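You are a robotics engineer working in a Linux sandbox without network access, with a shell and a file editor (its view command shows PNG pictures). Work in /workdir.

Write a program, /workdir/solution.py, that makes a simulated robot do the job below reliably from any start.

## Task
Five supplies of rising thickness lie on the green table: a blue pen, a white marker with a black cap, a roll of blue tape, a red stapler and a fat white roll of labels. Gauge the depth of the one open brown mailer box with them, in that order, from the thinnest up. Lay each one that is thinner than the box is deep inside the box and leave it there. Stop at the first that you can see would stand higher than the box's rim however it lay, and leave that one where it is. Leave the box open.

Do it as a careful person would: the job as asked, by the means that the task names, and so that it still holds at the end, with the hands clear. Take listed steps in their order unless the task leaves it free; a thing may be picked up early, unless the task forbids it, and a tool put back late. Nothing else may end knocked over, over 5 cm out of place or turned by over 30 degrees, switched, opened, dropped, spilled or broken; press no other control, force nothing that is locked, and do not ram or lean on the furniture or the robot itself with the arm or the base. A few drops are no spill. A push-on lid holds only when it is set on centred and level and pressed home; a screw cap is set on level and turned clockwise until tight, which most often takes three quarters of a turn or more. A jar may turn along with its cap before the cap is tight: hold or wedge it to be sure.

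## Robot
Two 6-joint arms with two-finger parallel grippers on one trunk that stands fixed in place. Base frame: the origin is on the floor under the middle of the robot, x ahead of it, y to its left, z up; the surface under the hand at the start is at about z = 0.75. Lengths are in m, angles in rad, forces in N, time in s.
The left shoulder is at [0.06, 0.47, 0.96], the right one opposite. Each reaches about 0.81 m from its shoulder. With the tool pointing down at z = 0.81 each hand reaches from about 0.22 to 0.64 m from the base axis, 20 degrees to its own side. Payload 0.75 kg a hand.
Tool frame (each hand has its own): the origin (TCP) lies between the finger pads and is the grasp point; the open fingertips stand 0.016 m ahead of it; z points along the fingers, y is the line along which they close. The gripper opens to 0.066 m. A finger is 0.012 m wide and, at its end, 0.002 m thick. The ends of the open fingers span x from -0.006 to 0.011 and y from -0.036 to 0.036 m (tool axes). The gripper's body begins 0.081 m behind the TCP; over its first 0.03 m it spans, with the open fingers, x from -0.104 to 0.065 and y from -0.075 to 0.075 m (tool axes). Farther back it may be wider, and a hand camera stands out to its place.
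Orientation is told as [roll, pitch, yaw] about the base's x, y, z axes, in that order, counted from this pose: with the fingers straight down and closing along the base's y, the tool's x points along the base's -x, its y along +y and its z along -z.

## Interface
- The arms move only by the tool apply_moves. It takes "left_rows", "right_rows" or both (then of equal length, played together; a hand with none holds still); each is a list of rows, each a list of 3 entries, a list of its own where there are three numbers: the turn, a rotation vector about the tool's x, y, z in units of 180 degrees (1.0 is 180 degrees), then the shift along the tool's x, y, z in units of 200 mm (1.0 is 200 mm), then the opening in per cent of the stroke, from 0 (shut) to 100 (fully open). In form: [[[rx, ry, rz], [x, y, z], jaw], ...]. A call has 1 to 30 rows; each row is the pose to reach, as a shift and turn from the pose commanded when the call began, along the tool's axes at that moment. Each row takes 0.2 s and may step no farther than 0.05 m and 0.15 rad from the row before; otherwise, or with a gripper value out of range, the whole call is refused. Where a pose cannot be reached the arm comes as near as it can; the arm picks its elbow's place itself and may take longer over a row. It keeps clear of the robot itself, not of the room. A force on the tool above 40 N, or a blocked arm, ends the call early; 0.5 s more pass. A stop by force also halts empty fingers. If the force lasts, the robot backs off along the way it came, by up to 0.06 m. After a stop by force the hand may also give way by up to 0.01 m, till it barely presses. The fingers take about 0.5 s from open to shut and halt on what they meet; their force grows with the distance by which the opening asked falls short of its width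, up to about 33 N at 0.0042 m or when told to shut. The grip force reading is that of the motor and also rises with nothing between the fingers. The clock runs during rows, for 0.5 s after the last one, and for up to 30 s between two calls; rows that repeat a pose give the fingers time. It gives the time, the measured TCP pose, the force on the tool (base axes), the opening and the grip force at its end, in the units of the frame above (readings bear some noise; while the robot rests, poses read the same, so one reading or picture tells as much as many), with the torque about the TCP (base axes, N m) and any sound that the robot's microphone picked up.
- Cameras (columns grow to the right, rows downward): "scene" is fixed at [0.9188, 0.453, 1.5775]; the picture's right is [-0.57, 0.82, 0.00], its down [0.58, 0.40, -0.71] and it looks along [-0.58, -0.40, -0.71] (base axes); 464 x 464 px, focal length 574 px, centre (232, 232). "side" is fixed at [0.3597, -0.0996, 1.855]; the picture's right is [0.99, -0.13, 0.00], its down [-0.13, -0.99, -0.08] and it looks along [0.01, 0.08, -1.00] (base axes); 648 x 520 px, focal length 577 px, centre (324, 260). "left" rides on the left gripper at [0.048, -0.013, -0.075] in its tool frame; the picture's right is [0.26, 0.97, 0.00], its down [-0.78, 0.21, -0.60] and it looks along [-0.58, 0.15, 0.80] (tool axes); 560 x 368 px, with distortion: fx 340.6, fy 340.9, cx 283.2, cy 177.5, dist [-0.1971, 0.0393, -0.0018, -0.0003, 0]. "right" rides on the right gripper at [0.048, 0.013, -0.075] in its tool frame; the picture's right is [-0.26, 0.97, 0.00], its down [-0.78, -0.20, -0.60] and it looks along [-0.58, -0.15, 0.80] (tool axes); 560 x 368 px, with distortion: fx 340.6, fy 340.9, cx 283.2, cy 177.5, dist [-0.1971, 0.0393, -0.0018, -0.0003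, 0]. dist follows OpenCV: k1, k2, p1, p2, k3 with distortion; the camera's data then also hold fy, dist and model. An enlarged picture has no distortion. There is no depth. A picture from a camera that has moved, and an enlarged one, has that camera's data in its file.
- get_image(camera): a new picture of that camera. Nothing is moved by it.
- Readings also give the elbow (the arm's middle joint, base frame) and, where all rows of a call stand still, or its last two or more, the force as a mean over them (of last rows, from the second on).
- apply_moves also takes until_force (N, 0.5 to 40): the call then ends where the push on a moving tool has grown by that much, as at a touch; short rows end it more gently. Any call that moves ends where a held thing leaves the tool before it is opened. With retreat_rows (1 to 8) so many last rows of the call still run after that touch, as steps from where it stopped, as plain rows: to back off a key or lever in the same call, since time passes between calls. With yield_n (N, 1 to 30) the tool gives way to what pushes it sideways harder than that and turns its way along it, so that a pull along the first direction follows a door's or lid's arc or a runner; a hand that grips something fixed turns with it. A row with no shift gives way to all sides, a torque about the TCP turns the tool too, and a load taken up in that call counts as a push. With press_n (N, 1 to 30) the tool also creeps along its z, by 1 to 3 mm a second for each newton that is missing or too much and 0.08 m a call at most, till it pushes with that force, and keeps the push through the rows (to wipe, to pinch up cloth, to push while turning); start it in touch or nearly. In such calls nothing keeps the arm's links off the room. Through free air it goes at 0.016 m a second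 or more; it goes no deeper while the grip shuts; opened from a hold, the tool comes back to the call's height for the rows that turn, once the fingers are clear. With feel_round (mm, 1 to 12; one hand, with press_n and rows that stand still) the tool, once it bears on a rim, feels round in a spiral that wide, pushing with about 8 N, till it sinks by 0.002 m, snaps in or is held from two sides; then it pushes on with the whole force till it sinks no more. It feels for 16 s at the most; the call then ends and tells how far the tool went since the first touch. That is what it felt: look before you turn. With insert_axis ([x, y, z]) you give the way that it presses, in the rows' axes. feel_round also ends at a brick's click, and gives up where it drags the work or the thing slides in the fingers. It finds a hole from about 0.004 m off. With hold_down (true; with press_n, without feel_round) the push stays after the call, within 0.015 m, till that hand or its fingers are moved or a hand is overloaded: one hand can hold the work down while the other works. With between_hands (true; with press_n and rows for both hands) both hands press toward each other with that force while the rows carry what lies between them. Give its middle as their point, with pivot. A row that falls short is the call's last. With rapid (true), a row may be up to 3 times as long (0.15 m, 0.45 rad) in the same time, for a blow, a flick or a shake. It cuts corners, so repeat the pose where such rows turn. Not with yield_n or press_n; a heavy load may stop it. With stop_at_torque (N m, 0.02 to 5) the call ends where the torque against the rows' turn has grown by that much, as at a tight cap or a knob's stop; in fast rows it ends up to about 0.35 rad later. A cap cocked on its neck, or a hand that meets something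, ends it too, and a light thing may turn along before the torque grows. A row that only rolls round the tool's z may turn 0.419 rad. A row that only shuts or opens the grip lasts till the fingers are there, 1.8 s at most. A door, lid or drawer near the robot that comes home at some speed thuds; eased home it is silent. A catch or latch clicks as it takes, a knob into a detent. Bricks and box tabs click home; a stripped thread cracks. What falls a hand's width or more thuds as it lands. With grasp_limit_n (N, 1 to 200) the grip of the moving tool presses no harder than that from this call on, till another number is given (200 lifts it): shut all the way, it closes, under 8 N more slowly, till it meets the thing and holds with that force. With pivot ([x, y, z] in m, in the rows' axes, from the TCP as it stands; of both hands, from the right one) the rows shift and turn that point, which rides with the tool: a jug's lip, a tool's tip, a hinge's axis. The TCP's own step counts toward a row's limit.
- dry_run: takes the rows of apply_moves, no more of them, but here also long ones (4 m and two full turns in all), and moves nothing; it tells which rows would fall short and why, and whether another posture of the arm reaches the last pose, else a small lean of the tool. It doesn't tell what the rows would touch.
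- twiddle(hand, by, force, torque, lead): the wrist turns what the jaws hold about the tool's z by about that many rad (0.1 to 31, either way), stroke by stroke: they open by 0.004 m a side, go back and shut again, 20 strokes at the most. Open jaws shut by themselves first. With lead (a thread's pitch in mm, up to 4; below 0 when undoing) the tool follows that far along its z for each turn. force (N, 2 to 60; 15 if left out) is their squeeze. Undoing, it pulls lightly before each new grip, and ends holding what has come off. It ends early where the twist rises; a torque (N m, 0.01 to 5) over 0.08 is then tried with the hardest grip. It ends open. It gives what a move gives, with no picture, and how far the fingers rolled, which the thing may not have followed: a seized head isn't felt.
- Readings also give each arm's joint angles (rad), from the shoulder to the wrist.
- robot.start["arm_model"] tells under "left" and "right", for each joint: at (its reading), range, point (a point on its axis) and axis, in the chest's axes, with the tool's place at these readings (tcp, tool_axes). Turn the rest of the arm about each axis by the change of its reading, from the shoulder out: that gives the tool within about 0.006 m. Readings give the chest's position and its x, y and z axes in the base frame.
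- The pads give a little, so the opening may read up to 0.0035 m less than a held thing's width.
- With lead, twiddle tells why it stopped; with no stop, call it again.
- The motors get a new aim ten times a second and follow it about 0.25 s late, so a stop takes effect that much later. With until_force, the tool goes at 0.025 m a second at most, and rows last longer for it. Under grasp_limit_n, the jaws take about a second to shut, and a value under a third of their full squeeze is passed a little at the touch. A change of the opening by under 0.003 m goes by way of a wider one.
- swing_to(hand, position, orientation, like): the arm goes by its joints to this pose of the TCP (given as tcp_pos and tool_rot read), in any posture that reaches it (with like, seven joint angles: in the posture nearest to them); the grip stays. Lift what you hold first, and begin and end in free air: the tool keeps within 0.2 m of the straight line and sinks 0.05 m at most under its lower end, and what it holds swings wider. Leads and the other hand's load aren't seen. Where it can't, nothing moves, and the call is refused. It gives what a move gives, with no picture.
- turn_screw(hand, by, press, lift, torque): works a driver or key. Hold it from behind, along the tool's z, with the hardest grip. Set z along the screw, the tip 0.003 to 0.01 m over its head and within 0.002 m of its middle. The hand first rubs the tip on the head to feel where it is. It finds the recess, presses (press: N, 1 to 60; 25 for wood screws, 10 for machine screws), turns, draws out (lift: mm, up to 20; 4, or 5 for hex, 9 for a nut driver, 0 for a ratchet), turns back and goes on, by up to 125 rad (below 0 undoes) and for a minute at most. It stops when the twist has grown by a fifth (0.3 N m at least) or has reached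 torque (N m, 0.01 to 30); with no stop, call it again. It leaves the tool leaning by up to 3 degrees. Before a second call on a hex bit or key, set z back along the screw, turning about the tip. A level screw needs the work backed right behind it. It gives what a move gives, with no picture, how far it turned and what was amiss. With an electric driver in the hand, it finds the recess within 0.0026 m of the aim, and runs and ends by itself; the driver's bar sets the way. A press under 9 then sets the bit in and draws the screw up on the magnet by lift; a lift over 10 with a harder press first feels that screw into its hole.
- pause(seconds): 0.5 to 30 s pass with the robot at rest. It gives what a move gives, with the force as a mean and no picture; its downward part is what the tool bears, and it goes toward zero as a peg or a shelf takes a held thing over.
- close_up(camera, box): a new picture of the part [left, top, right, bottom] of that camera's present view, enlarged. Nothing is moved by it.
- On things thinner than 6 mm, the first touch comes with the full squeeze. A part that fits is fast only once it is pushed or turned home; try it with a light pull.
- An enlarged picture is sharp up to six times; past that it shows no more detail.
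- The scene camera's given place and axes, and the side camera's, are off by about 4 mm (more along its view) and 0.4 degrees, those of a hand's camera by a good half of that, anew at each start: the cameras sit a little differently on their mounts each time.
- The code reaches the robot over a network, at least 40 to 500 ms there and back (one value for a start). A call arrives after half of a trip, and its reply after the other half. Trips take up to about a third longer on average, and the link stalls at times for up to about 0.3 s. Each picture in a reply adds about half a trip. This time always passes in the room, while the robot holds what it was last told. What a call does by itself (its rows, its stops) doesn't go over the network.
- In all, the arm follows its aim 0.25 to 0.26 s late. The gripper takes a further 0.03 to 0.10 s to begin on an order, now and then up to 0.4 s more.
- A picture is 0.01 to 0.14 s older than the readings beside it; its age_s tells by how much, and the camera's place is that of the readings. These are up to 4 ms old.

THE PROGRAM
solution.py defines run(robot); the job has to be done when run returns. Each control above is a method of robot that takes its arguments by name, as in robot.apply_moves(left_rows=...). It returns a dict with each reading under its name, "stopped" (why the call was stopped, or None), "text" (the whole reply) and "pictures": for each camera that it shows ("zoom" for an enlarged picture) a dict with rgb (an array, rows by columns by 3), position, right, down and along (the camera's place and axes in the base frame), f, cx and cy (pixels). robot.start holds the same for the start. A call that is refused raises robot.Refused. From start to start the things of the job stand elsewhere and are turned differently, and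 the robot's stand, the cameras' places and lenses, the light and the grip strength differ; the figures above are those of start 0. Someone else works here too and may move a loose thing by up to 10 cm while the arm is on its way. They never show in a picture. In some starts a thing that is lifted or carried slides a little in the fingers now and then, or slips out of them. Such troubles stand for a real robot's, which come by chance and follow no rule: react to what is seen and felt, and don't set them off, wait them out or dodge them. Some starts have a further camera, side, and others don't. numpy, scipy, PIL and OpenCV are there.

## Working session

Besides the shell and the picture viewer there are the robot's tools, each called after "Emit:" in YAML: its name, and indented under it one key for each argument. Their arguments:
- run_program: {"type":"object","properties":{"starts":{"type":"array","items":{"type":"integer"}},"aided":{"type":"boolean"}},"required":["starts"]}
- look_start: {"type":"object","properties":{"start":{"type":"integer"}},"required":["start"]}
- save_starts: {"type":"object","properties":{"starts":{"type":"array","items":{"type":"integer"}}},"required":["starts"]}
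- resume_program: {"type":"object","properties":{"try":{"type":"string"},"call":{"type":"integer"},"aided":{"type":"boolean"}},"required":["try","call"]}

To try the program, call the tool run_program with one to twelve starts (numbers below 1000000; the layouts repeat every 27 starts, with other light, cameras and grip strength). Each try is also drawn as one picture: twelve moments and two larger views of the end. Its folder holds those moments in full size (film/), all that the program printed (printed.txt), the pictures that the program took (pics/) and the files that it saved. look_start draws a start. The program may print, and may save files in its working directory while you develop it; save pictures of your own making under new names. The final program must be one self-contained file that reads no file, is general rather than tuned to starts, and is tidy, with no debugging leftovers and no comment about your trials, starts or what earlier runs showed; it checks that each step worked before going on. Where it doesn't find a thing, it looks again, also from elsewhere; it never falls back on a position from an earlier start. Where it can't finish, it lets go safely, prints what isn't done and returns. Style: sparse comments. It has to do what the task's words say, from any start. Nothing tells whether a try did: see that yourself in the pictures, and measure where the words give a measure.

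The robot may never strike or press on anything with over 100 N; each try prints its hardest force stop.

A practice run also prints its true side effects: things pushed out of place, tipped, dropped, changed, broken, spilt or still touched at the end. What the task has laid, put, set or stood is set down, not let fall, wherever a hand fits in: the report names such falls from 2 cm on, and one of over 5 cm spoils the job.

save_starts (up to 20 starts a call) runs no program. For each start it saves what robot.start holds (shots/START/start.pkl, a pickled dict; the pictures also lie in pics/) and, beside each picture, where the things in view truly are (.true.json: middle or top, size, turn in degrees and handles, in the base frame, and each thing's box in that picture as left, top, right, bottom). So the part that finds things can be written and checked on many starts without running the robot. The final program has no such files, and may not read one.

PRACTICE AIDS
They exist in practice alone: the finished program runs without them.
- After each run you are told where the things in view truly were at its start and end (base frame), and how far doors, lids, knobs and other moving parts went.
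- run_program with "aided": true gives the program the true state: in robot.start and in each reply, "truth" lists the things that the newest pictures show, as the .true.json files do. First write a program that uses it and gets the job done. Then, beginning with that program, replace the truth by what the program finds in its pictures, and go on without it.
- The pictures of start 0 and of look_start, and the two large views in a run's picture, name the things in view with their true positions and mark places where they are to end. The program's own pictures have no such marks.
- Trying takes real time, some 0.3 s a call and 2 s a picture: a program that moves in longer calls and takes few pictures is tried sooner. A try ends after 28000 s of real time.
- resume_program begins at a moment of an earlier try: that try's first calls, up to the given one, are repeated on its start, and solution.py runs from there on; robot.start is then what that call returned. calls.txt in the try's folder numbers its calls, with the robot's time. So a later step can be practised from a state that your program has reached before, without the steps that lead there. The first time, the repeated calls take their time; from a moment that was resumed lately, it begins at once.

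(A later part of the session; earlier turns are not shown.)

```bash
cd /workdir && cat src/c_plan.py
```

```text
# ---------------------------------------------------------------- grasps and places

# A carry is one row of numbers: which hand, how it grips, and how the thing lies when let go.
WHICH, RELAY, FLIP, LEVEL, ALONG, LEAN, ROUND, TILT, AT_X, AT_Y, YAW, SLOPE, ROLL = range(13)
SPAN = {"pen": (1, 1, 1, 0, 0.05, 0.8, 0, 0.2, 0.16, 0.14, 3.2, 0.8, 1.1),
        "marker": (1, 1, 1, 0, 0.045, 0.8, 0, 0.25, 0.16, 0.14, 3.2, 0.8, 1.1),
        "tape": (1, 1, 1, 1, 0, 0.65, 3.2, 0.2, 0.16, 0.14, 3.2, 0.7, 0.6),
        "stapler": (1, 1, 1, 1, 0.035, 0.8, 0, 0.15, 0.16, 0.14, 3.2, 0.6, 0.1)}
TIP_HEIGHT = {"pen": (0, 0), "marker": (0, 0), "tape": (0, 0.006), "stapler": (0, 0.024)}
WIDTH = {"pen": 0.01, "marker": 0.018, "tape": 0.018, "stapler": 0.038}
OPEN = {"pen": 0.046, "marker": 0.054, "tape": 0.054, "stapler": STROKE}
LET_GO = 0.018
RELAY_COST = 1.2
SIGHTLINE = np.array([-0.46, 0, 0.88])


def hand_of(carry):
    return "left" if carry[WHICH] > 0 else "right"


def turn_round(carry):
    """Rewrites a carry for a thing that lies end for end to how it was thought to."""
    carry[[FLIP, ALONG, LEAN, TILT, SLOPE, ROLL]] *= -1
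    carry[YAW] += math.pi


def tip_height(name, X):
    return np.where(X[..., LEVEL] > 0, *TIP_HEIGHT[name][::-1])


def grip_pose(name, X):
    """The tool's pose in the frame of the thing that it holds."""
    lean, height = X[..., LEAN], tip_height(name, X)
    R = turn(1, lean) @ DOWN @ turn(2, math.pi * (X[..., FLIP] > 0))
    tip = np.stack([X[..., ALONG], 0 * lean, height + 0.007 * abs(np.sin(lean))], -1)
    if name == "tape":
        tip[..., 1] = (SIZE[name][0] / 2 + BORE[name]) / 2
        tip[..., 0] = -np.tan(lean) * (SIZE[name][2] - height) / 2
    return tip - TIP * R[..., 2], R


def pick_pose(name, X, pose):
    if name in BORE:
        pose = pose[0], turn(2, X[..., ROUND])
    p, R = grip_pose(name, X)
    tip, R = p + TIP * R[..., 2], turn(0, X[..., TILT]) @ R
    return compose(pose, (tip + abs(X[..., TILT, None]) * OPEN[name] / 2 * UP - TIP * R[..., 2], R))


def laying(name, X, site):
    """The tool's and the thing's pose at release, with its low end down, and the pose in which it settles."""
    length, width, height = SIZE[name]
    R = site[1] @ turn(2, X[..., YAW]) @ turn(0, X[..., ROLL]) @ turn(1, X[..., SLOPE])
    uphill = -R[..., 2] * (1, 1, 0) if name in BORE else R[..., 0] * R[..., 2:, 0] * (1, 1, 0)
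    uphill /= norm(uphill)[..., None] + 1e-9
    sine = norm(R[..., 2, :2]) if name in BORE else abs(R[..., 2, 0])
    cosine = np.sqrt(1 - sine ** 2)
    under = length / 2 * sine + height / 2 * cosine
    p, G = compose((-R[..., 2] * height / 2, R), grip_pose(name, X))
    corners = np.array([(x, y * (WIDTH[name] + LET_GO) / 2, TIP) for x in (-0.006, 0.008) for y in (-1, 1)])
    rise = np.maximum(under, -placed(corners, (p, G))[..., 2].min(-1))
    foot = site[0] + (X[..., [AT_X, AT_Y, AT_Y]] @ (site[1] * (1, 1, 0)).T - p + 0.05 * G[..., 2]) * (1, 1, 0)
    middle = foot + rise[..., None] * UP
    rest = (foot + uphill * (length / 2 * (1 - cosine) + height / 2 * sine)[..., None] * 0.8,
            turn(2, np.arctan2(R[..., 1, 0], R[..., 0, 0])))
    return (middle + p, G), (middle - R[..., 2] * height / 2, R), rest, rise - height / 2


def worry(gap, wanted):
    t = np.maximum(1 - gap / wanted, 0)
    return 8 * np.minimum(t, 1) ** 3 + 24 * np.maximum(t - 1, 0)


def overlap(name, gap):
    """Cost of a thing coming to lie near others in the box; only the stapler would tip over on them."""
    return worry(gap, 0.035) if name == "stapler" else 0.15 * worry(np.maximum(gap, -0.005), 0.03)


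def crowding(first, first_rest, second, second_rest, second_tool):
    """Cost of a thing lying in the way of a later thing or of the hand that brings it."""
    def gap(balls, pose):
        C = (placed(balls, pose) - first_rest[0][..., None, :]) @ first_rest[1]
        return (thing_distance(first, C) - balls[:, 3]).min(-1)

    return (overlap(second, gap(thing_spheres(second), second_rest))
            + worry(gap(tool_spheres("left", WIDTH[second] + LET_GO), second_tool), 0.022))


class Planner:
    """Chooses hand, grip and place for each thing by a stochastic search."""

    def __init__(self, world, rng):
        self.world, self.rng = world, rng
        self.plans, self.values, self.failures = {}, {}, []
        self.relays, self.detours = dict.fromkeys(SPAN, 0), np.zeros(2)

    def posture_cost(self, name, X, pose, gap, floor):
        cost = np.zeros(len(X))
        for hand, sign in SIDE.items():
            mine = (X[:, WHICH] > 0) == (sign > 0)
            if not mine.any():
                continue
            p, R = pose[0][mine], pose[1][mine]
            q, _ = inverse(hand, p, R)
            margin = np.minimum(q - Q_LOW, Q_HIGH - q)
            beyond = norm(p - HAND * R[..., 2] - shoulder(hand)) - (UPPER + FORE)
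            tool = tool_spheres(hand, gap)
            C, r = arm_spheres(hand, q, tool)
            n = len(tool)
            fixed = np.minimum((self.world.fixed_distance(C) - r).min(1),
                               (self.world.box.distance(C[:, :n] + 0.035 * UP) - r[:n]).min(1))
            cost[mine] = (worry(fixed, 0.04) + worry(self_clearance(hand, q), 0.01)
                          + 0.5 * worry(np.delete(margin, 2, 1).min(1), 0.15) + worry(Q_HIGH[2] + 0.1 - q[:, 2], 0.1)
                          + worry(margin[:, 2] - 0.02, 0.22) + 300 * np.maximum(beyond, 0)
                          + worry((self.world.loose_distance(C[:, :n], (name,)) - r[:n]).min(1), 0.022)
                          + worry((C[:, FINGERS:, 2] - r[FINGERS:]).min(1) - floor, 0.025))
        for p, R in self.failures:
            cost += 1.5 * np.exp(-(norm(pose[0] - p) / 0.04) ** 2 - 3 * ((pose[1] - R) ** 2).sum((1, 2)))
        return cost

    def grip_cost(self, name, X):
        body = np.vstack([tool_spheres(hand, 0)[FINGERS:] for hand in SIDE])
        p, R = grip_pose(name, X)
        C = placed(body, (p, R))
        lever = X[:, ALONG] / (0.025 if name == "stapler" else 0.045)
        return (worry((thing_distance(name, C) - body[:, 3]).min(1), 0.012) + lever ** 2 + 0.4 * X[:, LEAN] ** 2
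                + 0.5 * worry((C[..., 2] - body[:, 3]).min(1), 0.025) + 0.4 * (X[:, LEVEL] > 0)
                + 0.4 * worry(-R[:, 2] @ SIGHTLINE, 0.6))

    def pick_cost(self, name, X, pose):
        p, R = pick_pose(name, X, pose)
        shoulders = np.where(X[:, [WHICH]] > 0, shoulder("left"), shoulder("right"))
        burden = worry(0.6 - norm((p - HAND * R[..., 2] - shoulders)[:, :2]), 0.08) * (name == HEAVY)
        return self.posture_cost(name, X, (p, R), OPEN[name], TABLE) + 5 * abs(X[:, TILT]) + burden

    def lay_cost(self, name, X, site):
        tool, pose, rest, sink = laying(name, X, site)
        balls = thing_spheres(name)
        C, r = np.hstack([placed(balls, pose), placed(balls, rest)]), np.tile(balls[:, 3], 2)
        gap = (self.world.loose_distance(C, (name,)) - r).min(1)
        return (self.posture_cost(name, X, tool, WIDTH[name] + LET_GO, site[0][2])
                + (overlap(name, gap) if site[0][2] > TABLE else worry(gap, 0.03))
                + worry((self.world.box.distance(C) - r).min(1), 0.028)
                + np.interp(sink, (0, 0.014, 0.044, 0.14), (0, 0.6, 3.6, 50)) + 0.2 * X[:, ROLL] ** 2), tool, rest

    def site(self):
        p, R = self.world.box.pose
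        return p + FLOOR * UP, R

    def carry_cost(self, name, X, others):
        cost, tool, rest = self.lay_cost(name, X, self.site())
        balls = thing_spheres(name)
        cost += worry((self.world.box.inset(placed(balls, rest)) - balls[:, 3]).min(1), 0.015)
        for other, (other_tool, _, other_rest, _) in others.items():
            pair = (name, rest, other, other_rest, other_tool), (other, other_rest, name, rest, tool)
            cost += crowding(*pair[ORDER.index(other) < ORDER.index(name)])
        direct = X[:, RELAY] < 0
        cost += (X[:, RELAY] > 0) * (RELAY_COST * 2 ** self.relays[name] + np.where(X[:, WHICH] > 0, *self.detours))
        if direct.any():
            cost[direct] += self.pick_cost(name, X[direct], self.world.things[name])
        return cost + self.grip_cost(name, X)

    def minimise(self, cost, span, known=None, held=None):
        """Random starts, thinned out while each is refined by an evolution strategy; a held grip is kept."""
        if held is not None:
            grip = np.where(np.arange(len(span)) < AT_X, held, 0)
            X, value = self.minimise(lambda X: cost(X + grip), span * (np.arange(len(span)) >= AT_X), held - grip)
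            return X + grip, value
        X = self.rng.uniform(-span, span, (6000, len(span)))
        X[:, [TILT, SLOPE, ROLL]] *= self.rng.uniform(size=(len(X), 3))
        f = np.concatenate([cost(part) for part in np.split(X, 6)])
        group = (X[:, :LEVEL] > 0) @ 2 ** np.arange(LEVEL)
        kinds = np.unique(group)
        X = X[np.concatenate([np.argsort(f + 1e9 * (group != k))[:48 // len(kinds)] for k in kinds])]
        if known is not None:
            X = np.vstack([X, known, known])
            X[-2:, RELAY] = span[RELAY], -span[RELAY]
        scale = span * (np.arange(len(span)) >= ALONG)
        scale[[ROUND, YAW]] *= 0.5
        limit = np.where(np.isin(np.arange(len(span)), (ROUND, YAW)), np.inf, span)
        weights = np.log(5.5 / np.arange(1, 6))
        weights /= weights.sum()
        best, value = X.copy(), cost(X)
        spread = np.tile(np.eye(len(span)) * 0.17 ** 2, (len(X), 1, 1))
        for keep, rounds in ((len(X), 12), (20, 14), (6, 24)):
            order = np.argsort(value)[:keep]
            X, best, value, spread = X[order], best[order], value[order], spread[order]
            each = np.arange(len(X))
            for _ in range(rounds):
                steps = self.rng.normal(size=(len(X), 18, len(span))) @ np.swapaxes(np.linalg.cholesky(spread), 1, 2)
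                Y = np.clip(X[:, None] + steps * scale, -limit, limit)
                f = cost(Y.reshape(-1, len(span))).reshape(Y.shape[:2])
                top = np.argsort(f, 1)[:, :5]
                better = f[each, top[:, 0]] < value
                best[better], value[better] = Y[each, top[:, 0]][better], f[each, top[:, 0]][better]
                steps = steps[each[:, None], top]
                X = weights @ Y[each[:, None], top]
                spread = 0.75 * spread + 0.25 * np.swapaxes(steps, 1, 2) * weights @ steps
        return best[value.argmin()], value.min()

    def into_box(self, name, names, held=None):
        others = {n: laying(n, self.plans[n], self.site()) for n in names if n != name and n in self.plans}
        self.plans[name], value = self.minimise(lambda X: self.carry_cost(name, X, others),
                                                np.array(SPAN[name], float), self.plans.get(name), held)
        DEBUG("   plan", name, np.round(self.plans[name], 3), round(value, 2))
        return self.plans[name], value

    def onto_table(self, name, onward=None, held=None):
        """A carry to a bare part of the table, from where the onward carry can take the thing."""
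        site = flat_pose(0.36, 0, 0)
        span = np.array(SPAN[name], float)
        span[[RELAY, AT_X, AT_Y, SLOPE, ROLL]] = 0, 0.2, 0.42, 0, 0
        balls = thing_spheres(name)

        def cost(X):
            total, _, rest = self.lay_cost(name, X, site)
            total += worry((self.world.lookup(self.world.bare, placed(balls, rest)) - balls[:, 3]).min(1), 0.03)
            if held is None:
                total += self.grip_cost(name, X) + self.pick_cost(name, X, self.world.things[name])
            if onward is not None:
                Y, taken = np.tile(onward, (len(X), 1)), []
                Y[:, TILT] = 0
                for around in np.arange(6) * math.pi / 3 if name in BORE else [0]:
                    Y[:, ROUND] = around
                    taken.append(self.pick_cost(name, Y, rest))
                total += 1.5 * np.min(taken, 0)
            return total

        X, value = self.minimise(cost, span, held=held)
        DEBUG("   relay", name, np.round(X, 3), round(value, 2))
        return (X, site), value

    def plan(self, names):
        """The next carry of the first of these things, chosen so that room is left for the others."""
        fresh = any(name not in self.plans for name in names)
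        for name in names[::-1] * (2 if fresh else 1):
            X, self.values[name] = self.into_box(name, names)
        options, value = [], self.values[name]
        while True:
            k, relay = int(X[WHICH] <= 0), X[RELAY] > 0
            step, detour = self.onto_table(name, X) if relay else ((X, self.site()), 0)
            surprise = detour - self.detours[k] * relay
            options.append((value + surprise, X, step))
            if surprise < 1.5 or len(options) == 4:
                break
            self.detours[k] = detour
            X, value = self.into_box(name, names)
        self.detours[:] = 0
        self.values[name], self.plans[name], step = min(options, key=lambda option: option[0])
        return step

    def replan(self, names, held, committed):
        """Another way for a held thing: into the box if its grip suits that, else back to the table."""
        before = self.plans[names[0]]
        X, value = self.into_box(names[0], names, held)
        if value < max(4, self.values[names[0]] + (12 if committed else 2)):
            return X, self.site()
        self.plans[names[0]] = before
        return self.onto_table(names[0], before, held)[0]

    def lookout(self, target):
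        """A hand and a free pose from which its camera sees the target."""
        options = []
        for hand in SIDE:
            yaw, lean, roll, far = self.rng.uniform((-3.2, -0.9, -0.5, 0.14), (3.2, 0.9, 0.5, 0.3), (1500, 4)).T
            R = turn(2, yaw) @ turn(1, lean) @ turn(0, roll) @ DOWN
            sightline = R @ (SIGHTLINE + (0, 0.125 * SIDE[hand], 0))
            p = target - sightline * far[:, None]
            q, ok = inverse(hand, p, R)
            hidden = self.world.box.hides(target + 0 * p, p - 0.1 * sightline)
            cost = (Space(self.world, hand).strain(q) + 100 * ~ok + 5 * hidden + 2 * sightline[:, 2] - 3 * far
                    + 0.1 * abs(q[:, 5]))
            options.append((cost.min(), hand, p[cost.argmin()], R[cost.argmin()]))
        return min(options, key=lambda option: option[0])[1:]
```

```bash
cd /workdir && cat src/e_arm.py
```

```text
# ---------------------------------------------------------------- motion

class Trouble(Exception):
    """A step did not go as planned; the job looks again and retries."""


class Change(Trouble):
    """Something is no longer where it was; the pose that was tried is not to blame."""


class Halt(Trouble):
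    """The robot has cut a move short because of the force that it reads."""


class Missing(Trouble):
    """A thing is nowhere to be seen."""


WEIGHT = {"tape": 0.7, "stapler": 2.3}


def strokes(path, way, paces):
    """Joint goals along a path, each with the way its joints last turned and its pace, in separate strokes.

    On a stretched arm, friction reads as enough force to halt it if shoulder and elbow turn opposite ways.
    There they take turns instead, in short strokes up and down during which both push the same way.
    """
    goal, parts = path[0], [[]]
    for k, (q, pace) in enumerate(zip(path[1:], paces), 2):
        turned = np.clip(way + (q - goal) / 0.003, -1, 1)
        if q[2] < STRETCHED:
            down = 1 if way[1] > 0 else -1
            due = down * (q - goal)[1:3] * (0.7, 0.4)
            if due.min() < -(0.0003 if due.max() <= 0 else 0.003 if down > 0 or k == len(path) else 0.011):
                down = -down
            turned[1:3] = down
            if (way[1:3] != down).any():
                parts.append([(goal, np.r_[way[0], down, down, way[3:]], 0.022)])
            q = np.r_[q[0], down * np.maximum(down * q[1:3], down * goal[1:3]), q[3:]]
        goal, way = q, turned
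        parts[-1].append((goal, way, pace))
    return [[np.array(column) for column in zip(*part)] for part in parts if part]


def spaced(hand, start, aims, paces):
    """Tool poses for rows that lead from a pose through these joint aims, each within its pace."""
    aims = np.vstack([inverse(hand, *start)[0], aims])
    P, R = forward(hand, np.concatenate([np.linspace(a, b, 9)[1:] for a, b in zip(aims, aims[1:])]))
    shifts = norm(np.diff(P, axis=0, prepend=start[0][None]))
    turns = norm(rotvec(np.swapaxes(np.concatenate([start[1][None], R[:-1]]), 1, 2) @ R))
    pace = np.repeat(paces, 8)
    rows = np.cumsum(np.maximum(shifts / pace, turns / np.minimum(5 * pace, 0.12)))
    picks = np.searchsorted(rows, np.linspace(0, rows[-1], int(rows[-1]) + 2)[1:-1]).tolist() + [-1]
    return [(P[k], R[k]) for k in picks]


class Arm:
    def __init__(self, robot, world, hand, rng):
        self.robot, self.world, self.hand, self.rng = robot, world, hand, rng
        self.jaw, self.load = STROKE, None
        self.take(robot.start)
        self.aim, self.goal, self.way = None, self.q, np.zeros(6)

    def take(self, reading):
        self.reading = self.world.reading = reading
        self.q = joints_of(reading, self.hand)
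        self.pose = pose_of(reading, self.hand)
        self.width = reading[self.hand + "_gripper_width"]
        self.world.set_arm(self.hand, self.q)

    def lead(self, q, way):
        """How far each joint's aim must lie past its goal to overcome weight and friction."""
        reach, weight = overhang(q), WEIGHT.get(self.load and self.load[0], 0)
        friction = np.tile([0.003, 0.004, 0.008, 0.005, 0.005, 0.006], (len(q), 1))
        friction[:, 1] += (0.035 + 0.003 * weight) * reach
        sag = np.outer(0.006 + (0.035 + 0.009 * weight) * reach, np.eye(6)[1]) + (0.01 + 0.002 * weight) * np.eye(6)[2]
        return way * friction - sag

    def sync(self):
        """Makes the commanded pose known by commanding one in which the arm stays as it is."""
        self.goal, self.way = self.q, np.zeros(6)
        p, R = forward(self.hand, self.q + self.lead(self.q[None], 0)[0])
        try:
            self.take(self.robot.swing_to(hand=self.hand, position=p.tolist(),
                                          orientation=Rotation.from_matrix(R @ DOWN).as_euler("xyz").tolist(),
                                          like=self.reading[self.hand + "_joint angles"]))
            self.aim = self.pose if self.reading["stopped"] else (p, R)
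        except self.robot.Refused:
            self.aim = self.pose

    def send(self, poses):
        """Plays absolute poses as rows."""
        while poses:
            p0, R0 = self.aim
            rows = []
            for p, R in poses[:30]:
                spin = rotvec(R0.T @ R)
                if norm(spin) > 2.6:
                    break
                rows.append([(spin / math.pi).tolist(), ((p - p0) @ R0 / 0.2).tolist(), 100 * self.jaw / STROKE])
            try:
                self.take(self.robot.apply_moves(**{self.hand + "_rows": rows}))
                stopped = self.reading["stopped"] or "out of reach" in self.reading["text"] and "a pose is out of reach"
            except self.robot.Refused as refusal:
                stopped = refusal
            if stopped:
                DEBUG("STOP", self.reading["text"])
                self.sync()
                kind = Change if "left the tool" in str(stopped) else Halt if "force" in str(stopped) else Trouble
                raise kind(f"the {self.hand} arm halted ({stopped})")
            self.aim, poses = poses[len(rows) - 1], poses[len(rows):]

    def play(self, path, pace, resumes=3):
        """Follows a joint path; pace is the longest step of a row at each of its points."""
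        if self.aim is None:
            self.sync()
        poses, pace = [self.aim], np.broadcast_to(pace, len(path))
        for goals, ways, paces in strokes(np.vstack([self.goal, path]), self.way, pace):
            poses += spaced(self.hand, poses[-1], goals + self.lead(goals, ways), paces)
            self.goal, self.way = goals[-1], ways[-1]
        try:
            self.send(poses[1:])
        except Halt:
            k = norm((path - self.q) * LEVER).argmin()
            if not resumes or self.q[2] > STRETCHED + 0.1 or self.pose[0][2] < FLOOR + 0.025:
                raise
            fading = np.maximum(1 - np.arange(1, len(path) - k + 1) / min(len(path) - k, 10), 0)
            self.play(path[k:] + np.outer(fading, self.q - path[k]), pace[k:], resumes - 1)

    def space(self):
        return Space(self.world, self.hand, max(self.width, self.jaw), self.load)

    def laden(self, q):
        """Whether the shoulder may be too weak to raise the load in this posture."""
        return self.load is not None and self.load[0] == HEAVY and overhang(q) > 0.565

    def go(self, p, R):
        space, q = self.space(), np.clip(inverse(self.hand, p, R)[0], Q_LOW, Q_HIGH)
        if self.laden(q):
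            space.limits[:, 1] = min(q[1], self.goal[1]) if self.laden(self.goal) else Q_LOW[1], max(q[1], self.goal[1])
        path = route(space, self.goal, q, self.rng)
        if path is None:
            raise Trouble(f"there is no free path for the {self.hand} arm")
        path = resample(path, 0.003)
        room = ndimage.minimum_filter1d(space.clearances(path)[:, :3].min(1), 15)
        DEBUG("go", self.hand, "room", (space.clearances(path).min(0) * 1000).round(), "ends", (space.clearances(path[[0, -1]])[:, 0] * 1000).round(), "len", len(path) * 3, "s e", np.round(q[1:3], 2))
        self.play(path, np.clip(room * 0.7, 0.01, 0.036))

    def line(self, p, R):
        p0, R0 = forward(self.hand, self.goal)
        spin = rotvec(R0.T @ R)
        t = np.linspace(0, 1, int(max(norm(p - p0) / 0.003, norm(spin) / 0.02)) + 2)[1:, None]
        path, _ = inverse(self.hand, p0 + t * (p - p0), R0 @ rotmat(t * spin))
        if norm(forward(self.hand, path[-1])[0] - p) > 0.005 or abs(path - path.clip(Q_LOW, Q_HIGH)).max() > 0.05:
            raise Trouble(f"the place is out of the {self.hand} arm's reach")
        self.play(path, 0.012)

    def above(self, p, R, height):
        """The best place over a pose to come down from or to rise to, with the fingers sliding in their own plane."""
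        space, flat = self.space(), UP - R[:, 1] * R[2, 1]
        options = []
        for way in (flat, UP, flat - R[:, 2], -R[:, 2], flat - 3 * R[:, 2]):
            for part in (1, 0.7, 0.4):
                target = p + way / max(way[2], 0.3) * height * part
                q, ok = inverse(self.hand, np.linspace(p, target, 6)[1:], np.tile(R, (5, 1, 1)))
                droop = max(q[-1, 1] - q[0, 1] + 0.55 * height, 0) * self.laden(q[0])
                options.append((space.strain(q).mean() + 2 * (1 - part) + 20 * droop + 1e3 * (not ok.all()), target))
        return min(options, key=lambda option: option[0])[1]

    def rise(self, height):
        p, R = forward(self.hand, self.goal)
        self.line(self.above(p, R, height), R)

    def unswing(self, p, R, swing, floor):
        """Comes down to a pose on an arc round the low end of a swung thing, which the floor turns back."""
        name, held = self.load
        balls = thing_spheres(name)
        spokes = (placed(balls, held) - PINCH) @ turn(1, -np.linspace(swing, 0, 30)) @ R.T
        end = spokes[:, spokes[0, :, 2].argmin()]
        heights = np.maximum(floor + balls[0, 3] - 0.004 - spokes[..., 2].min(1) - (p + R @ PINCH)[2], 0.014)
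        space = Space(self.world, self.hand, self.width)
        for share in (1, 0.75, 0.5):
            arc = p + np.c_[share * (end[-1] - end)[:, :2], heights]
            arc = np.vstack([np.linspace(arc[0] + 0.02 * UP, arc[0], 6, endpoint=False), arc])
            path, ok = inverse(self.hand, arc, np.tile(R, (len(arc), 1, 1)))
            room = space.clearances(path)[:, 0]
            DEBUG("   unswing", share, ok.all(), room.min())
            if ok.all() and room.min() > min(room[-1] - 0.005, 0.01):
                self.go(arc[0], R)
                return self.play(path, 0.006)
        raise Trouble(f"the {name} has swung in the fingers")

    def lower(self, p, R, beyond, back_off=0.0):
        """Steps down to a pose, or this far beyond it, until a touch; returns how far above the pose it got."""
        outward = p - HAND * R[:, 2] - shoulder(self.hand)
        slant = max(0.05 - outward[2] / norm(outward), 0) * (self.goal[2] < STRETCHED)
        up, heights, pushes = UP + slant * outward / norm(outward), [], []
        for step in range(14):
            aim = 0.014 - 0.003 * step
            self.line(p + aim * up, R)
            heights.append(self.pose[0][2] - p[2])
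            pushes.append(self.reading[self.hand + "_contact_force"][2])
            DEBUG("   lower", round(aim * 1000), "pos", np.round((self.pose[0] - p) * 1000, 1), self.reading[self.hand + "_contact_force"])
            touched = (step > 1 and heights[-3] - heights[-1] < 0.001 or heights[-1] > aim + 0.013
                       or pushes[-1] > min(np.median(pushes[:3]) + 7, 15))
            if touched or heights[-1] < 0.0015 - beyond:
                break
        self.goal, self.way = self.q, np.zeros(6)
        with suppress(Halt):
            if back_off and (touched or heights[-1] > aim + 0.005):
                self.line(self.pose[0] + back_off * up, self.pose[1])
            else:
                self.send(spaced(self.hand, self.aim, self.q + self.lead(self.q[None], 0), 0.03))
        DEBUG("   relaxed", np.round((self.pose[0] - p) * 1000, 1), self.reading[self.hand + "_contact_force"])
        return heights[-1]

    def grip(self, opening):
        self.jaw = opening
        self.send([self.aim] * 3)

    def park(self):
        side = SIDE[self.hand]
        rest = np.array([0.05, 0.2 * side, 0.97]), turn(2, -side * math.pi / 2) @ DOWN
        if abs(self.q - inverse(self.hand, *rest)[0]).max() > 0.1:
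            self.go(*rest)
```

```bash
cd /workdir && cat src/f_job.py src/x_debug.py
```

```text
# ---------------------------------------------------------------- the job

ATTEMPTS, LOOKS = 12, 40
GRIPPED = {"pen": (0.006, 0.014), "marker": (0.012, 0.021), "tape": (0.012, 0.024), "stapler": (0.027, 0.043)}
SEARCH = World.CELLS[20:120:6, 40:281:6]


def state_of(pose):
    p, R = pose
    return np.array([p[0], p[1], math.atan2(R[1, 0], R[0, 0]), p[2]])


class Job:
    def __init__(self, robot):
        self.robot, self.rng, self.world = robot, np.random.default_rng(0), World()
        self.arms = {hand: Arm(robot, self.world, hand, self.rng) for hand in SIDE}
        self.planner = Planner(self.world, self.rng)
        self.gains = {camera: white_balance(p["rgb"]) for camera, p in robot.start["pictures"].items()}
        self.fixed = [camera for camera in TRUST if camera in self.gains]
        self.depth = self.box_score = None
        self.misses, self.hints, self.looks = [], [], LOOKS
        self.carry = self.site = self.trying = None

    def view(self, camera, reply=None):
        reply = reply or self.robot.get_image(camera=camera)
        return View(camera, reply["pictures"][camera], self.world.reading, self.gains[camera])

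    def find_box(self, views, keep=False):
        """Tells whether the box has moved; with keep, an estimate that still fits stays as it is."""
        old = self.world.box
        fit = locate_box(views, self.rng, old)
        if old and fit[2] < 0.7 * self.box_score:
            fit = max(fit, locate_box(views, self.rng), key=lambda found: found[2])
        box, depth, score = fit
        moved = not old or norm(np.vstack(box.parts()) - np.vstack(old.parts())).max() > 0.025
        DEBUG("box", np.round(box.state[:2], 3), np.degrees(box.state[2:]).round(1), round(depth, 4), round(score, 2), moved, CHECK("box", box.state))
        if keep and (not moved or score < 0.6 * self.box_score):
            return False
        self.world.box, self.depth = box, self.depth or depth
        if not keep:
            self.box_score = score
        return moved

    def missed(self, name, x):
        """How often the hand has not found the thing there."""
        return sum(norm(x[:2] - at[:2]) < 0.025 for other, at in self.misses if other == name)

    def belief(self, name, x):
        """What earlier looks say for or against the thing lying there."""
        value = -0.1 * self.missed(name, x) ** 2
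        if name in self.world.things:
            value += 0.2 * math.exp(-(norm(x[:2] - self.world.things[name][0][:2]) / 0.04) ** 2)
        return value

    def spot(self, views, names):
        """Looks for these things, the unmistakable ones first; returns those that were seen."""
        seen = set()
        for name in ("tape", "stapler", "labels", "marker", "pen"):
            if name in names:
                x, evidence = identify(name, views, self.rng, self.world.box, lambda x: self.belief(name, x))
                DEBUG("  spot", name, x if x is None else np.round(x, 3), round(evidence, 2), CHECK(name, x))
                if evidence > (0.45 if name in SPAN else 0.2):
                    self.world.things[name] = flat_pose(*x[:3], FLOOR if self.world.box.inset(x[:3]) > 0 else TABLE)
                    seen.add(name)
                elif x is not None:
                    self.hints.append(x[:2])
            if name in seen or name not in names:
                for view in views:
                    view.cover(outline(name, state_of(self.world.things[name])))
        return seen

    def survey(self, wanted):
        """Finds the box and the things with the arms out of the way."""
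        for arm in self.arms.values():
            arm.park()
        views = [self.view(camera) for camera in self.fixed]
        self.find_box(views)
        unseen = 1 - np.max([view.sees(SEARCH + 0.01 * UP, self.world.box) for view in views], 0)
        self.hints = []
        seen = self.spot(views, ORDER)
        map_table(self.world, views)
        self.search({name for name in ORDER if name not in seen and (name in wanted or name not in self.world.things)},
                    unseen)

    def search(self, missing, unseen):
        """Looks with the hand cameras: first where there was a hint, then where the fixed cameras are blind."""
        interest = (0.3 + unseen) * (self.world.lookup(self.world.clutter, SEARCH) > 0) * ramp(SEARCH[..., 0], 1, 0.3)
        self.hints += [self.world.things[name][0][:2] for name in missing & set(self.world.things)]
        fresh = 1
        for look in range(min(self.looks, 20)):
            if missing <= ({"labels"} if look > 3 else set()):
                break
            self.looks -= 1
            while self.hints:
                interest += 20 * np.exp(-(norm(SEARCH[..., :2] - self.hints.pop()) / 0.05) ** 2) * fresh
            target = SEARCH.reshape(-1, 3)[ndimage.gaussian_filter(interest, 2, mode="constant").argmax()]
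            hand, p, R = self.planner.lookout(target)
            DEBUG("  search", missing, target, hand)
            self.arms[OTHER[hand]].park()
            self.arms[hand].jaw = STROKE
            self.arms[hand].go(p, R)
            view = self.view(hand)
            near = norm(SEARCH - target)
            fresh = fresh * (near > 0.08)
            interest *= 1 - np.maximum(view.sees(SEARCH, self.world.box) * (near < 0.2), near < 0.08) * 0.9
            missing -= self.spot([view], missing)
        if missing - {"labels"}:
            raise Missing("not found: " + ", ".join(sorted(missing - {"labels"})))

    def follow(self, name, arm, reach):
        """Corrects the thing's pose by the hand camera; tells whether it is there."""
        expected = state_of(self.world.things[name])
        x, score, share = track(name, self.view(arm.hand), expected, reach, self.rng, self.world.box)
        DEBUG("  follow", name, np.round((x - expected) * (1000, 1000, 57.3, 1000), 1), round(score, 2), round(share, 2), CHECK(name, x))
        if score < np.clip(0.3 * share, 0.08, 0.18):
            return False
        self.world.things[name] = flat_pose(*x[:3], expected[3])
        return True

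    def in_box(self, name):
        balls = thing_spheres(name)
        return self.world.box.inset(placed(balls, self.world.things[name])).min() > -0.005

    def approach(self, name, arm, height):
        """Hovers over the thing, aiming anew until the hand camera finds it there; returns the pose to grip it in."""
        carry, things = self.carry, self.world.things
        seen_at, bearable = things[name][0], self.planner.pick_cost(name, carry[None], things[name])[0] + 3
        p, R = pick_pose(name, carry, things[name])
        for _ in range(3):
            self.trying, heading = (p, R), things[name][1][:, 0]
            arm.go(arm.above(p, R, height), R)
            if not self.follow(name, arm, 0.035) and not self.missed(name, seen_at):
                self.misses.append((name, seen_at))
                raise Change(f"the {name} is not where it was seen")
            if things[name][1][:, 0] @ heading < 0:
                turn_round(carry)
            p, R = pick_pose(name, carry, things[name])
            if norm(p - self.trying[0]) < 0.022:
                return p, R
            if self.planner.pick_cost(name, carry[None], things[name])[0] > bearable:
                break
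        raise Trouble(f"the {name} cannot be gripped as planned")

    def pick(self, name):
        carry, seen_at = self.carry, self.world.things[name][0]
        arm, depth = self.arms[hand_of(carry)], SIZE[name][2] - tip_height(name, carry)
        self.arms[OTHER[arm.hand]].park()
        arm.jaw = OPEN[name]
        p, R = self.approach(name, arm, depth + 0.025)
        arm.line(arm.above(p, R, depth + 0.02), R)
        short = arm.lower(p, R, 0.009 if name == "pen" else 0.002)
        if short < 0.012:
            arm.grip(0)
        DEBUG("  width", arm.width, "short", round(short * 1000, 1))
        low, high = GRIPPED[name]
        if not low < arm.width < high:
            self.misses.append((name, seen_at))
            raise Trouble(f"the fingers did not get the {name}")
        meant = invert(grip_pose(name, carry))
        held, off, _, score = in_hand(name, self.view(arm.hand), arm.pose, meant, self.rng, False)
        if score > 0.2 and abs(off) > 0.02:
            raise Trouble(f"the {name} was gripped at the wrong place")
        carry[RELAY], arm.load = 0, (name, held if score > 0.2 else meant)
        self.misses = []
        arm.rise(0.035)

    def committed(self, arm):
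        """Whether the hand is over the box with a load that it can only take down from there."""
        return arm.laden(arm.q) and self.world.box.inset(arm.pose[0]) > 0

    def check_hold(self, name, arm):
        if arm.width < GRIPPED[name][0] - 0.002:
            arm.load = None
            raise Change(f"the {name} slipped out of the fingers")

    def lay(self, name, arm, insist=False):
        self.check_hold(name, arm)
        (p, R), _, rest, _ = laying(name, self.carry, self.site)
        self.trying = p, R
        DEBUG("  lay at", np.round(state_of(rest), 3), "sink", round(float(laying(name, self.carry, self.site)[3]), 3))
        if not self.committed(arm):
            arm.go(arm.above(p, R, 0.1), R)
        self.check_hold(name, arm)
        if not insist and self.find_box([self.view(camera) for camera in self.fixed], keep=True):
            raise Change("the box has moved")
        *_, swing, score = in_hand(name, self.view(arm.hand), arm.pose, arm.load[1], self.rng, True)
        DEBUG("  swing", round(swing, 2), round(score, 2), "planned slope", round(self.carry[SLOPE], 2), CHECK(name, state_of(rest)))
        if abs(swing) > SWUNG and score > 0.15 and not insist:
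            arm.unswing(p, R, swing, rest[0][2])
        else:
            arm.go(arm.above(p, R, 0.03), R)
        # The box is light: fingers that bear on its floor as they open would drag it along.
        boxed = rest[0][2] > TABLE
        short = arm.lower(p + 0.004 * UP, R, 0, 0.004) if boxed else arm.lower(p, R, 0.004)
        self.check_hold(name, arm)
        if short > 0.015 and not insist:
            raise Trouble(f"the {name} met something before it was down")
        DEBUG("  before release", arm.width, self.robot.get_image(camera=arm.hand) and CHECK(name, state_of(rest)))
        arm.load, self.world.things[name] = None, rest
        self.planner.relays[name] += not boxed
        arm.grip(WIDTH[name] + LET_GO)
        arm.rise(SIZE[name][2] - tip_height(name, self.carry) + 0.012)
        return self.follow(name, arm, 0.035) and self.in_box(name)

    def holder(self):
        return next((arm for arm in self.arms.values() if arm.load), None)

    def recover(self):
        """Opens empty fingers and lifts a low hand clear."""
        for arm in self.arms.values():
            with suppress(Trouble):
                if arm.load:
                    self.check_hold(arm.load[0], arm)
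            with suppress(Trouble):
                if not arm.load and arm.jaw == 0:
                    arm.grip(min(arm.width + 0.03, STROKE))
                if arm.pose[0][2] < RIM and not self.committed(arm):
                    arm.rise(min(RIM + 0.015 - arm.pose[0][2], 0.06))

    def stow(self, names):
        """Brings the first of these things into the box; tells whether it is seen lying there."""
        name, setbacks = names[0], 0
        for _ in range(ATTEMPTS):
            try:
                arm, self.trying = self.holder(), None
                if arm:
                    setbacks += 1
                    committed = self.committed(arm)
                    self.carry, self.site = (self.planner.replan(names, self.carry, committed)
                                             if setbacks % 3 or committed
                                             else self.planner.onto_table(name, held=self.carry)[0])
                else:
                    self.survey([name])
                    if self.in_box(name):
                        return True
                    carry, self.site = self.planner.plan(names)
                    self.carry = carry.copy()
                    self.pick(name)
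                if self.lay(name, self.holder()):
                    return True
            except Trouble as trouble:
                if isinstance(trouble, Missing) and not self.looks:
                    break
                print(f"Trying again: {trouble}.")
                if self.trying and not isinstance(trouble, (Change, Halt)):
                    self.planner.failures.append(self.trying)
                self.recover()
        return False

    def work(self):
        """Returns what is not done."""
        self.find_box([self.view(camera, self.robot.start) for camera in self.gains])
        fitting = list(takewhile(lambda name: min(SIZE[name]) < self.depth and name in SPAN, ORDER))
        print(f"The box is {self.depth * 1000:.0f} mm deep: it takes the {', '.join(fitting)}.")
        for k in range(len(fitting)):
            DEBUG("=====", fitting[k])
            if not self.stow(fitting[k:]):
                return fitting[k:]
        self.survey([])
        return [name for name in fitting if not self.in_box(name)]

    def finish(self):
        """Sets down what is still held and takes the hands away."""
        for _ in range(4):
            try:
                arm = self.holder()
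                if arm:
                    self.carry, self.site = self.planner.onto_table(arm.load[0], held=self.carry)[0]
                    self.lay(arm.load[0], arm, insist=True)
                for arm in self.arms.values():
                    arm.park()
                return
            except Trouble:
                self.recover()


def run(robot):
    job = Job(robot)
    try:
        left_out = job.work()
        print("Not done: not in the box: " + ", ".join(left_out) if left_out else "Done.")
    except Trouble as trouble:
        print(f"Not done: {trouble}.")
    finally:
        job.finish()


import pickle, time, traceback
TRUE = {}
T0 = time.process_time()
NAMES = {'pen': 'pen', 'marker': 'marker pen', 'tape': 'masking tape', 'stapler': 'stapler', 'labels': 'label roll'}
import builtins
def DEBUG(*a):
    with open('log.txt', 'a') as f: builtins.print(*a, file=f)
def print(*a): DEBUG(*a); builtins.print(*a)
def CHECK(name, x):
    if x is None or not TRUE: return ''
    if name == 'box':
        t = TRUE.get('top')
        if not t: return ''
        return f"| err {np.round((x[:2]-t['top'][:2])*1000)} {math.degrees(wrap(x[2]-math.radians(t['yaw']))):.1f} lid {TRUE.get('mailer box lid',{}).get('now')}"
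    t = TRUE.get(NAMES[name])
    if not t: return '| no truth'
    return f"| err {np.round((x[:2]-t['centre'][:2])*1000)} {0 if name in BORE else math.degrees(wrap(x[2]-math.radians(t['yaw']))):.0f} tilt {t.get('tilt')} z {t.get('foot_top_z')}"
class Spy:
    def __init__(self, robot):
        self.r, self.Refused, self.n = robot, robot.Refused, 0
        self.start = robot.start
        if NO_SIDE: self.start = {**robot.start, 'pictures': {c: p for c, p in robot.start['pictures'].items() if c != 'side'}}
        self.note(robot.start, 'start')
    def note(self, reply, tag):
        for t in reply.get('truth') or []:
            if t['name'] != 'mailer box lid' or (t['now'] > 50 and t['centre'][0] < 0.95 and abs(t['centre'][1]) < 0.45): TRUE['top' if t['name'] == 'mailer box' and 'top' in t else t['name']] = t
        if tag:
            light = {k: v for k, v in {**(JOB[0].world.reading if JOB else {}), **reply}.items() if k != 'pictures'}
            light['pictures'] = {c: {k: v for k, v in p.items() if k != 'rgb'} for c, p in reply['pictures'].items()}
            light['all'] = dict(TRUE)
            if JOB: light['things'], light['box'] = dict(JOB[0].world.things), JOB[0].world.box and JOB[0].world.box.state
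            pickle.dump(light, open(f'r{self.n:03d}_{tag}.pkl', 'wb'))
    def __getattr__(self, name):
        def call(**k):
            self.n += 1
            reply = getattr(self.r, name)(**k)
            self.note(reply, k.get('camera'))
            if name != 'get_image':
                for l in reply['text'].split('\n'):
                    if not l.startswith(('left_', 'right_', 't:', 'chest', 'stops so', 'truth')) and 'joints allow' not in l: DEBUG('   TEXT', self.n, l[:300])
            if name == 'get_image': DEBUG(f"      [{self.n} {k['camera']} t={JOB[0].world.reading['t']:.0f} cpu={time.process_time()-T0:.0f}]")
            return reply
        return call
JOB = []
_init = Job.__init__
def init(self, robot): _init(self, robot); JOB.append(self)
Job.__init__ = init
_run = run
def run(robot):
    np.set_printoptions(suppress=True, linewidth=200)
    _run(Spy(robot))
NO_SIDE = False
```

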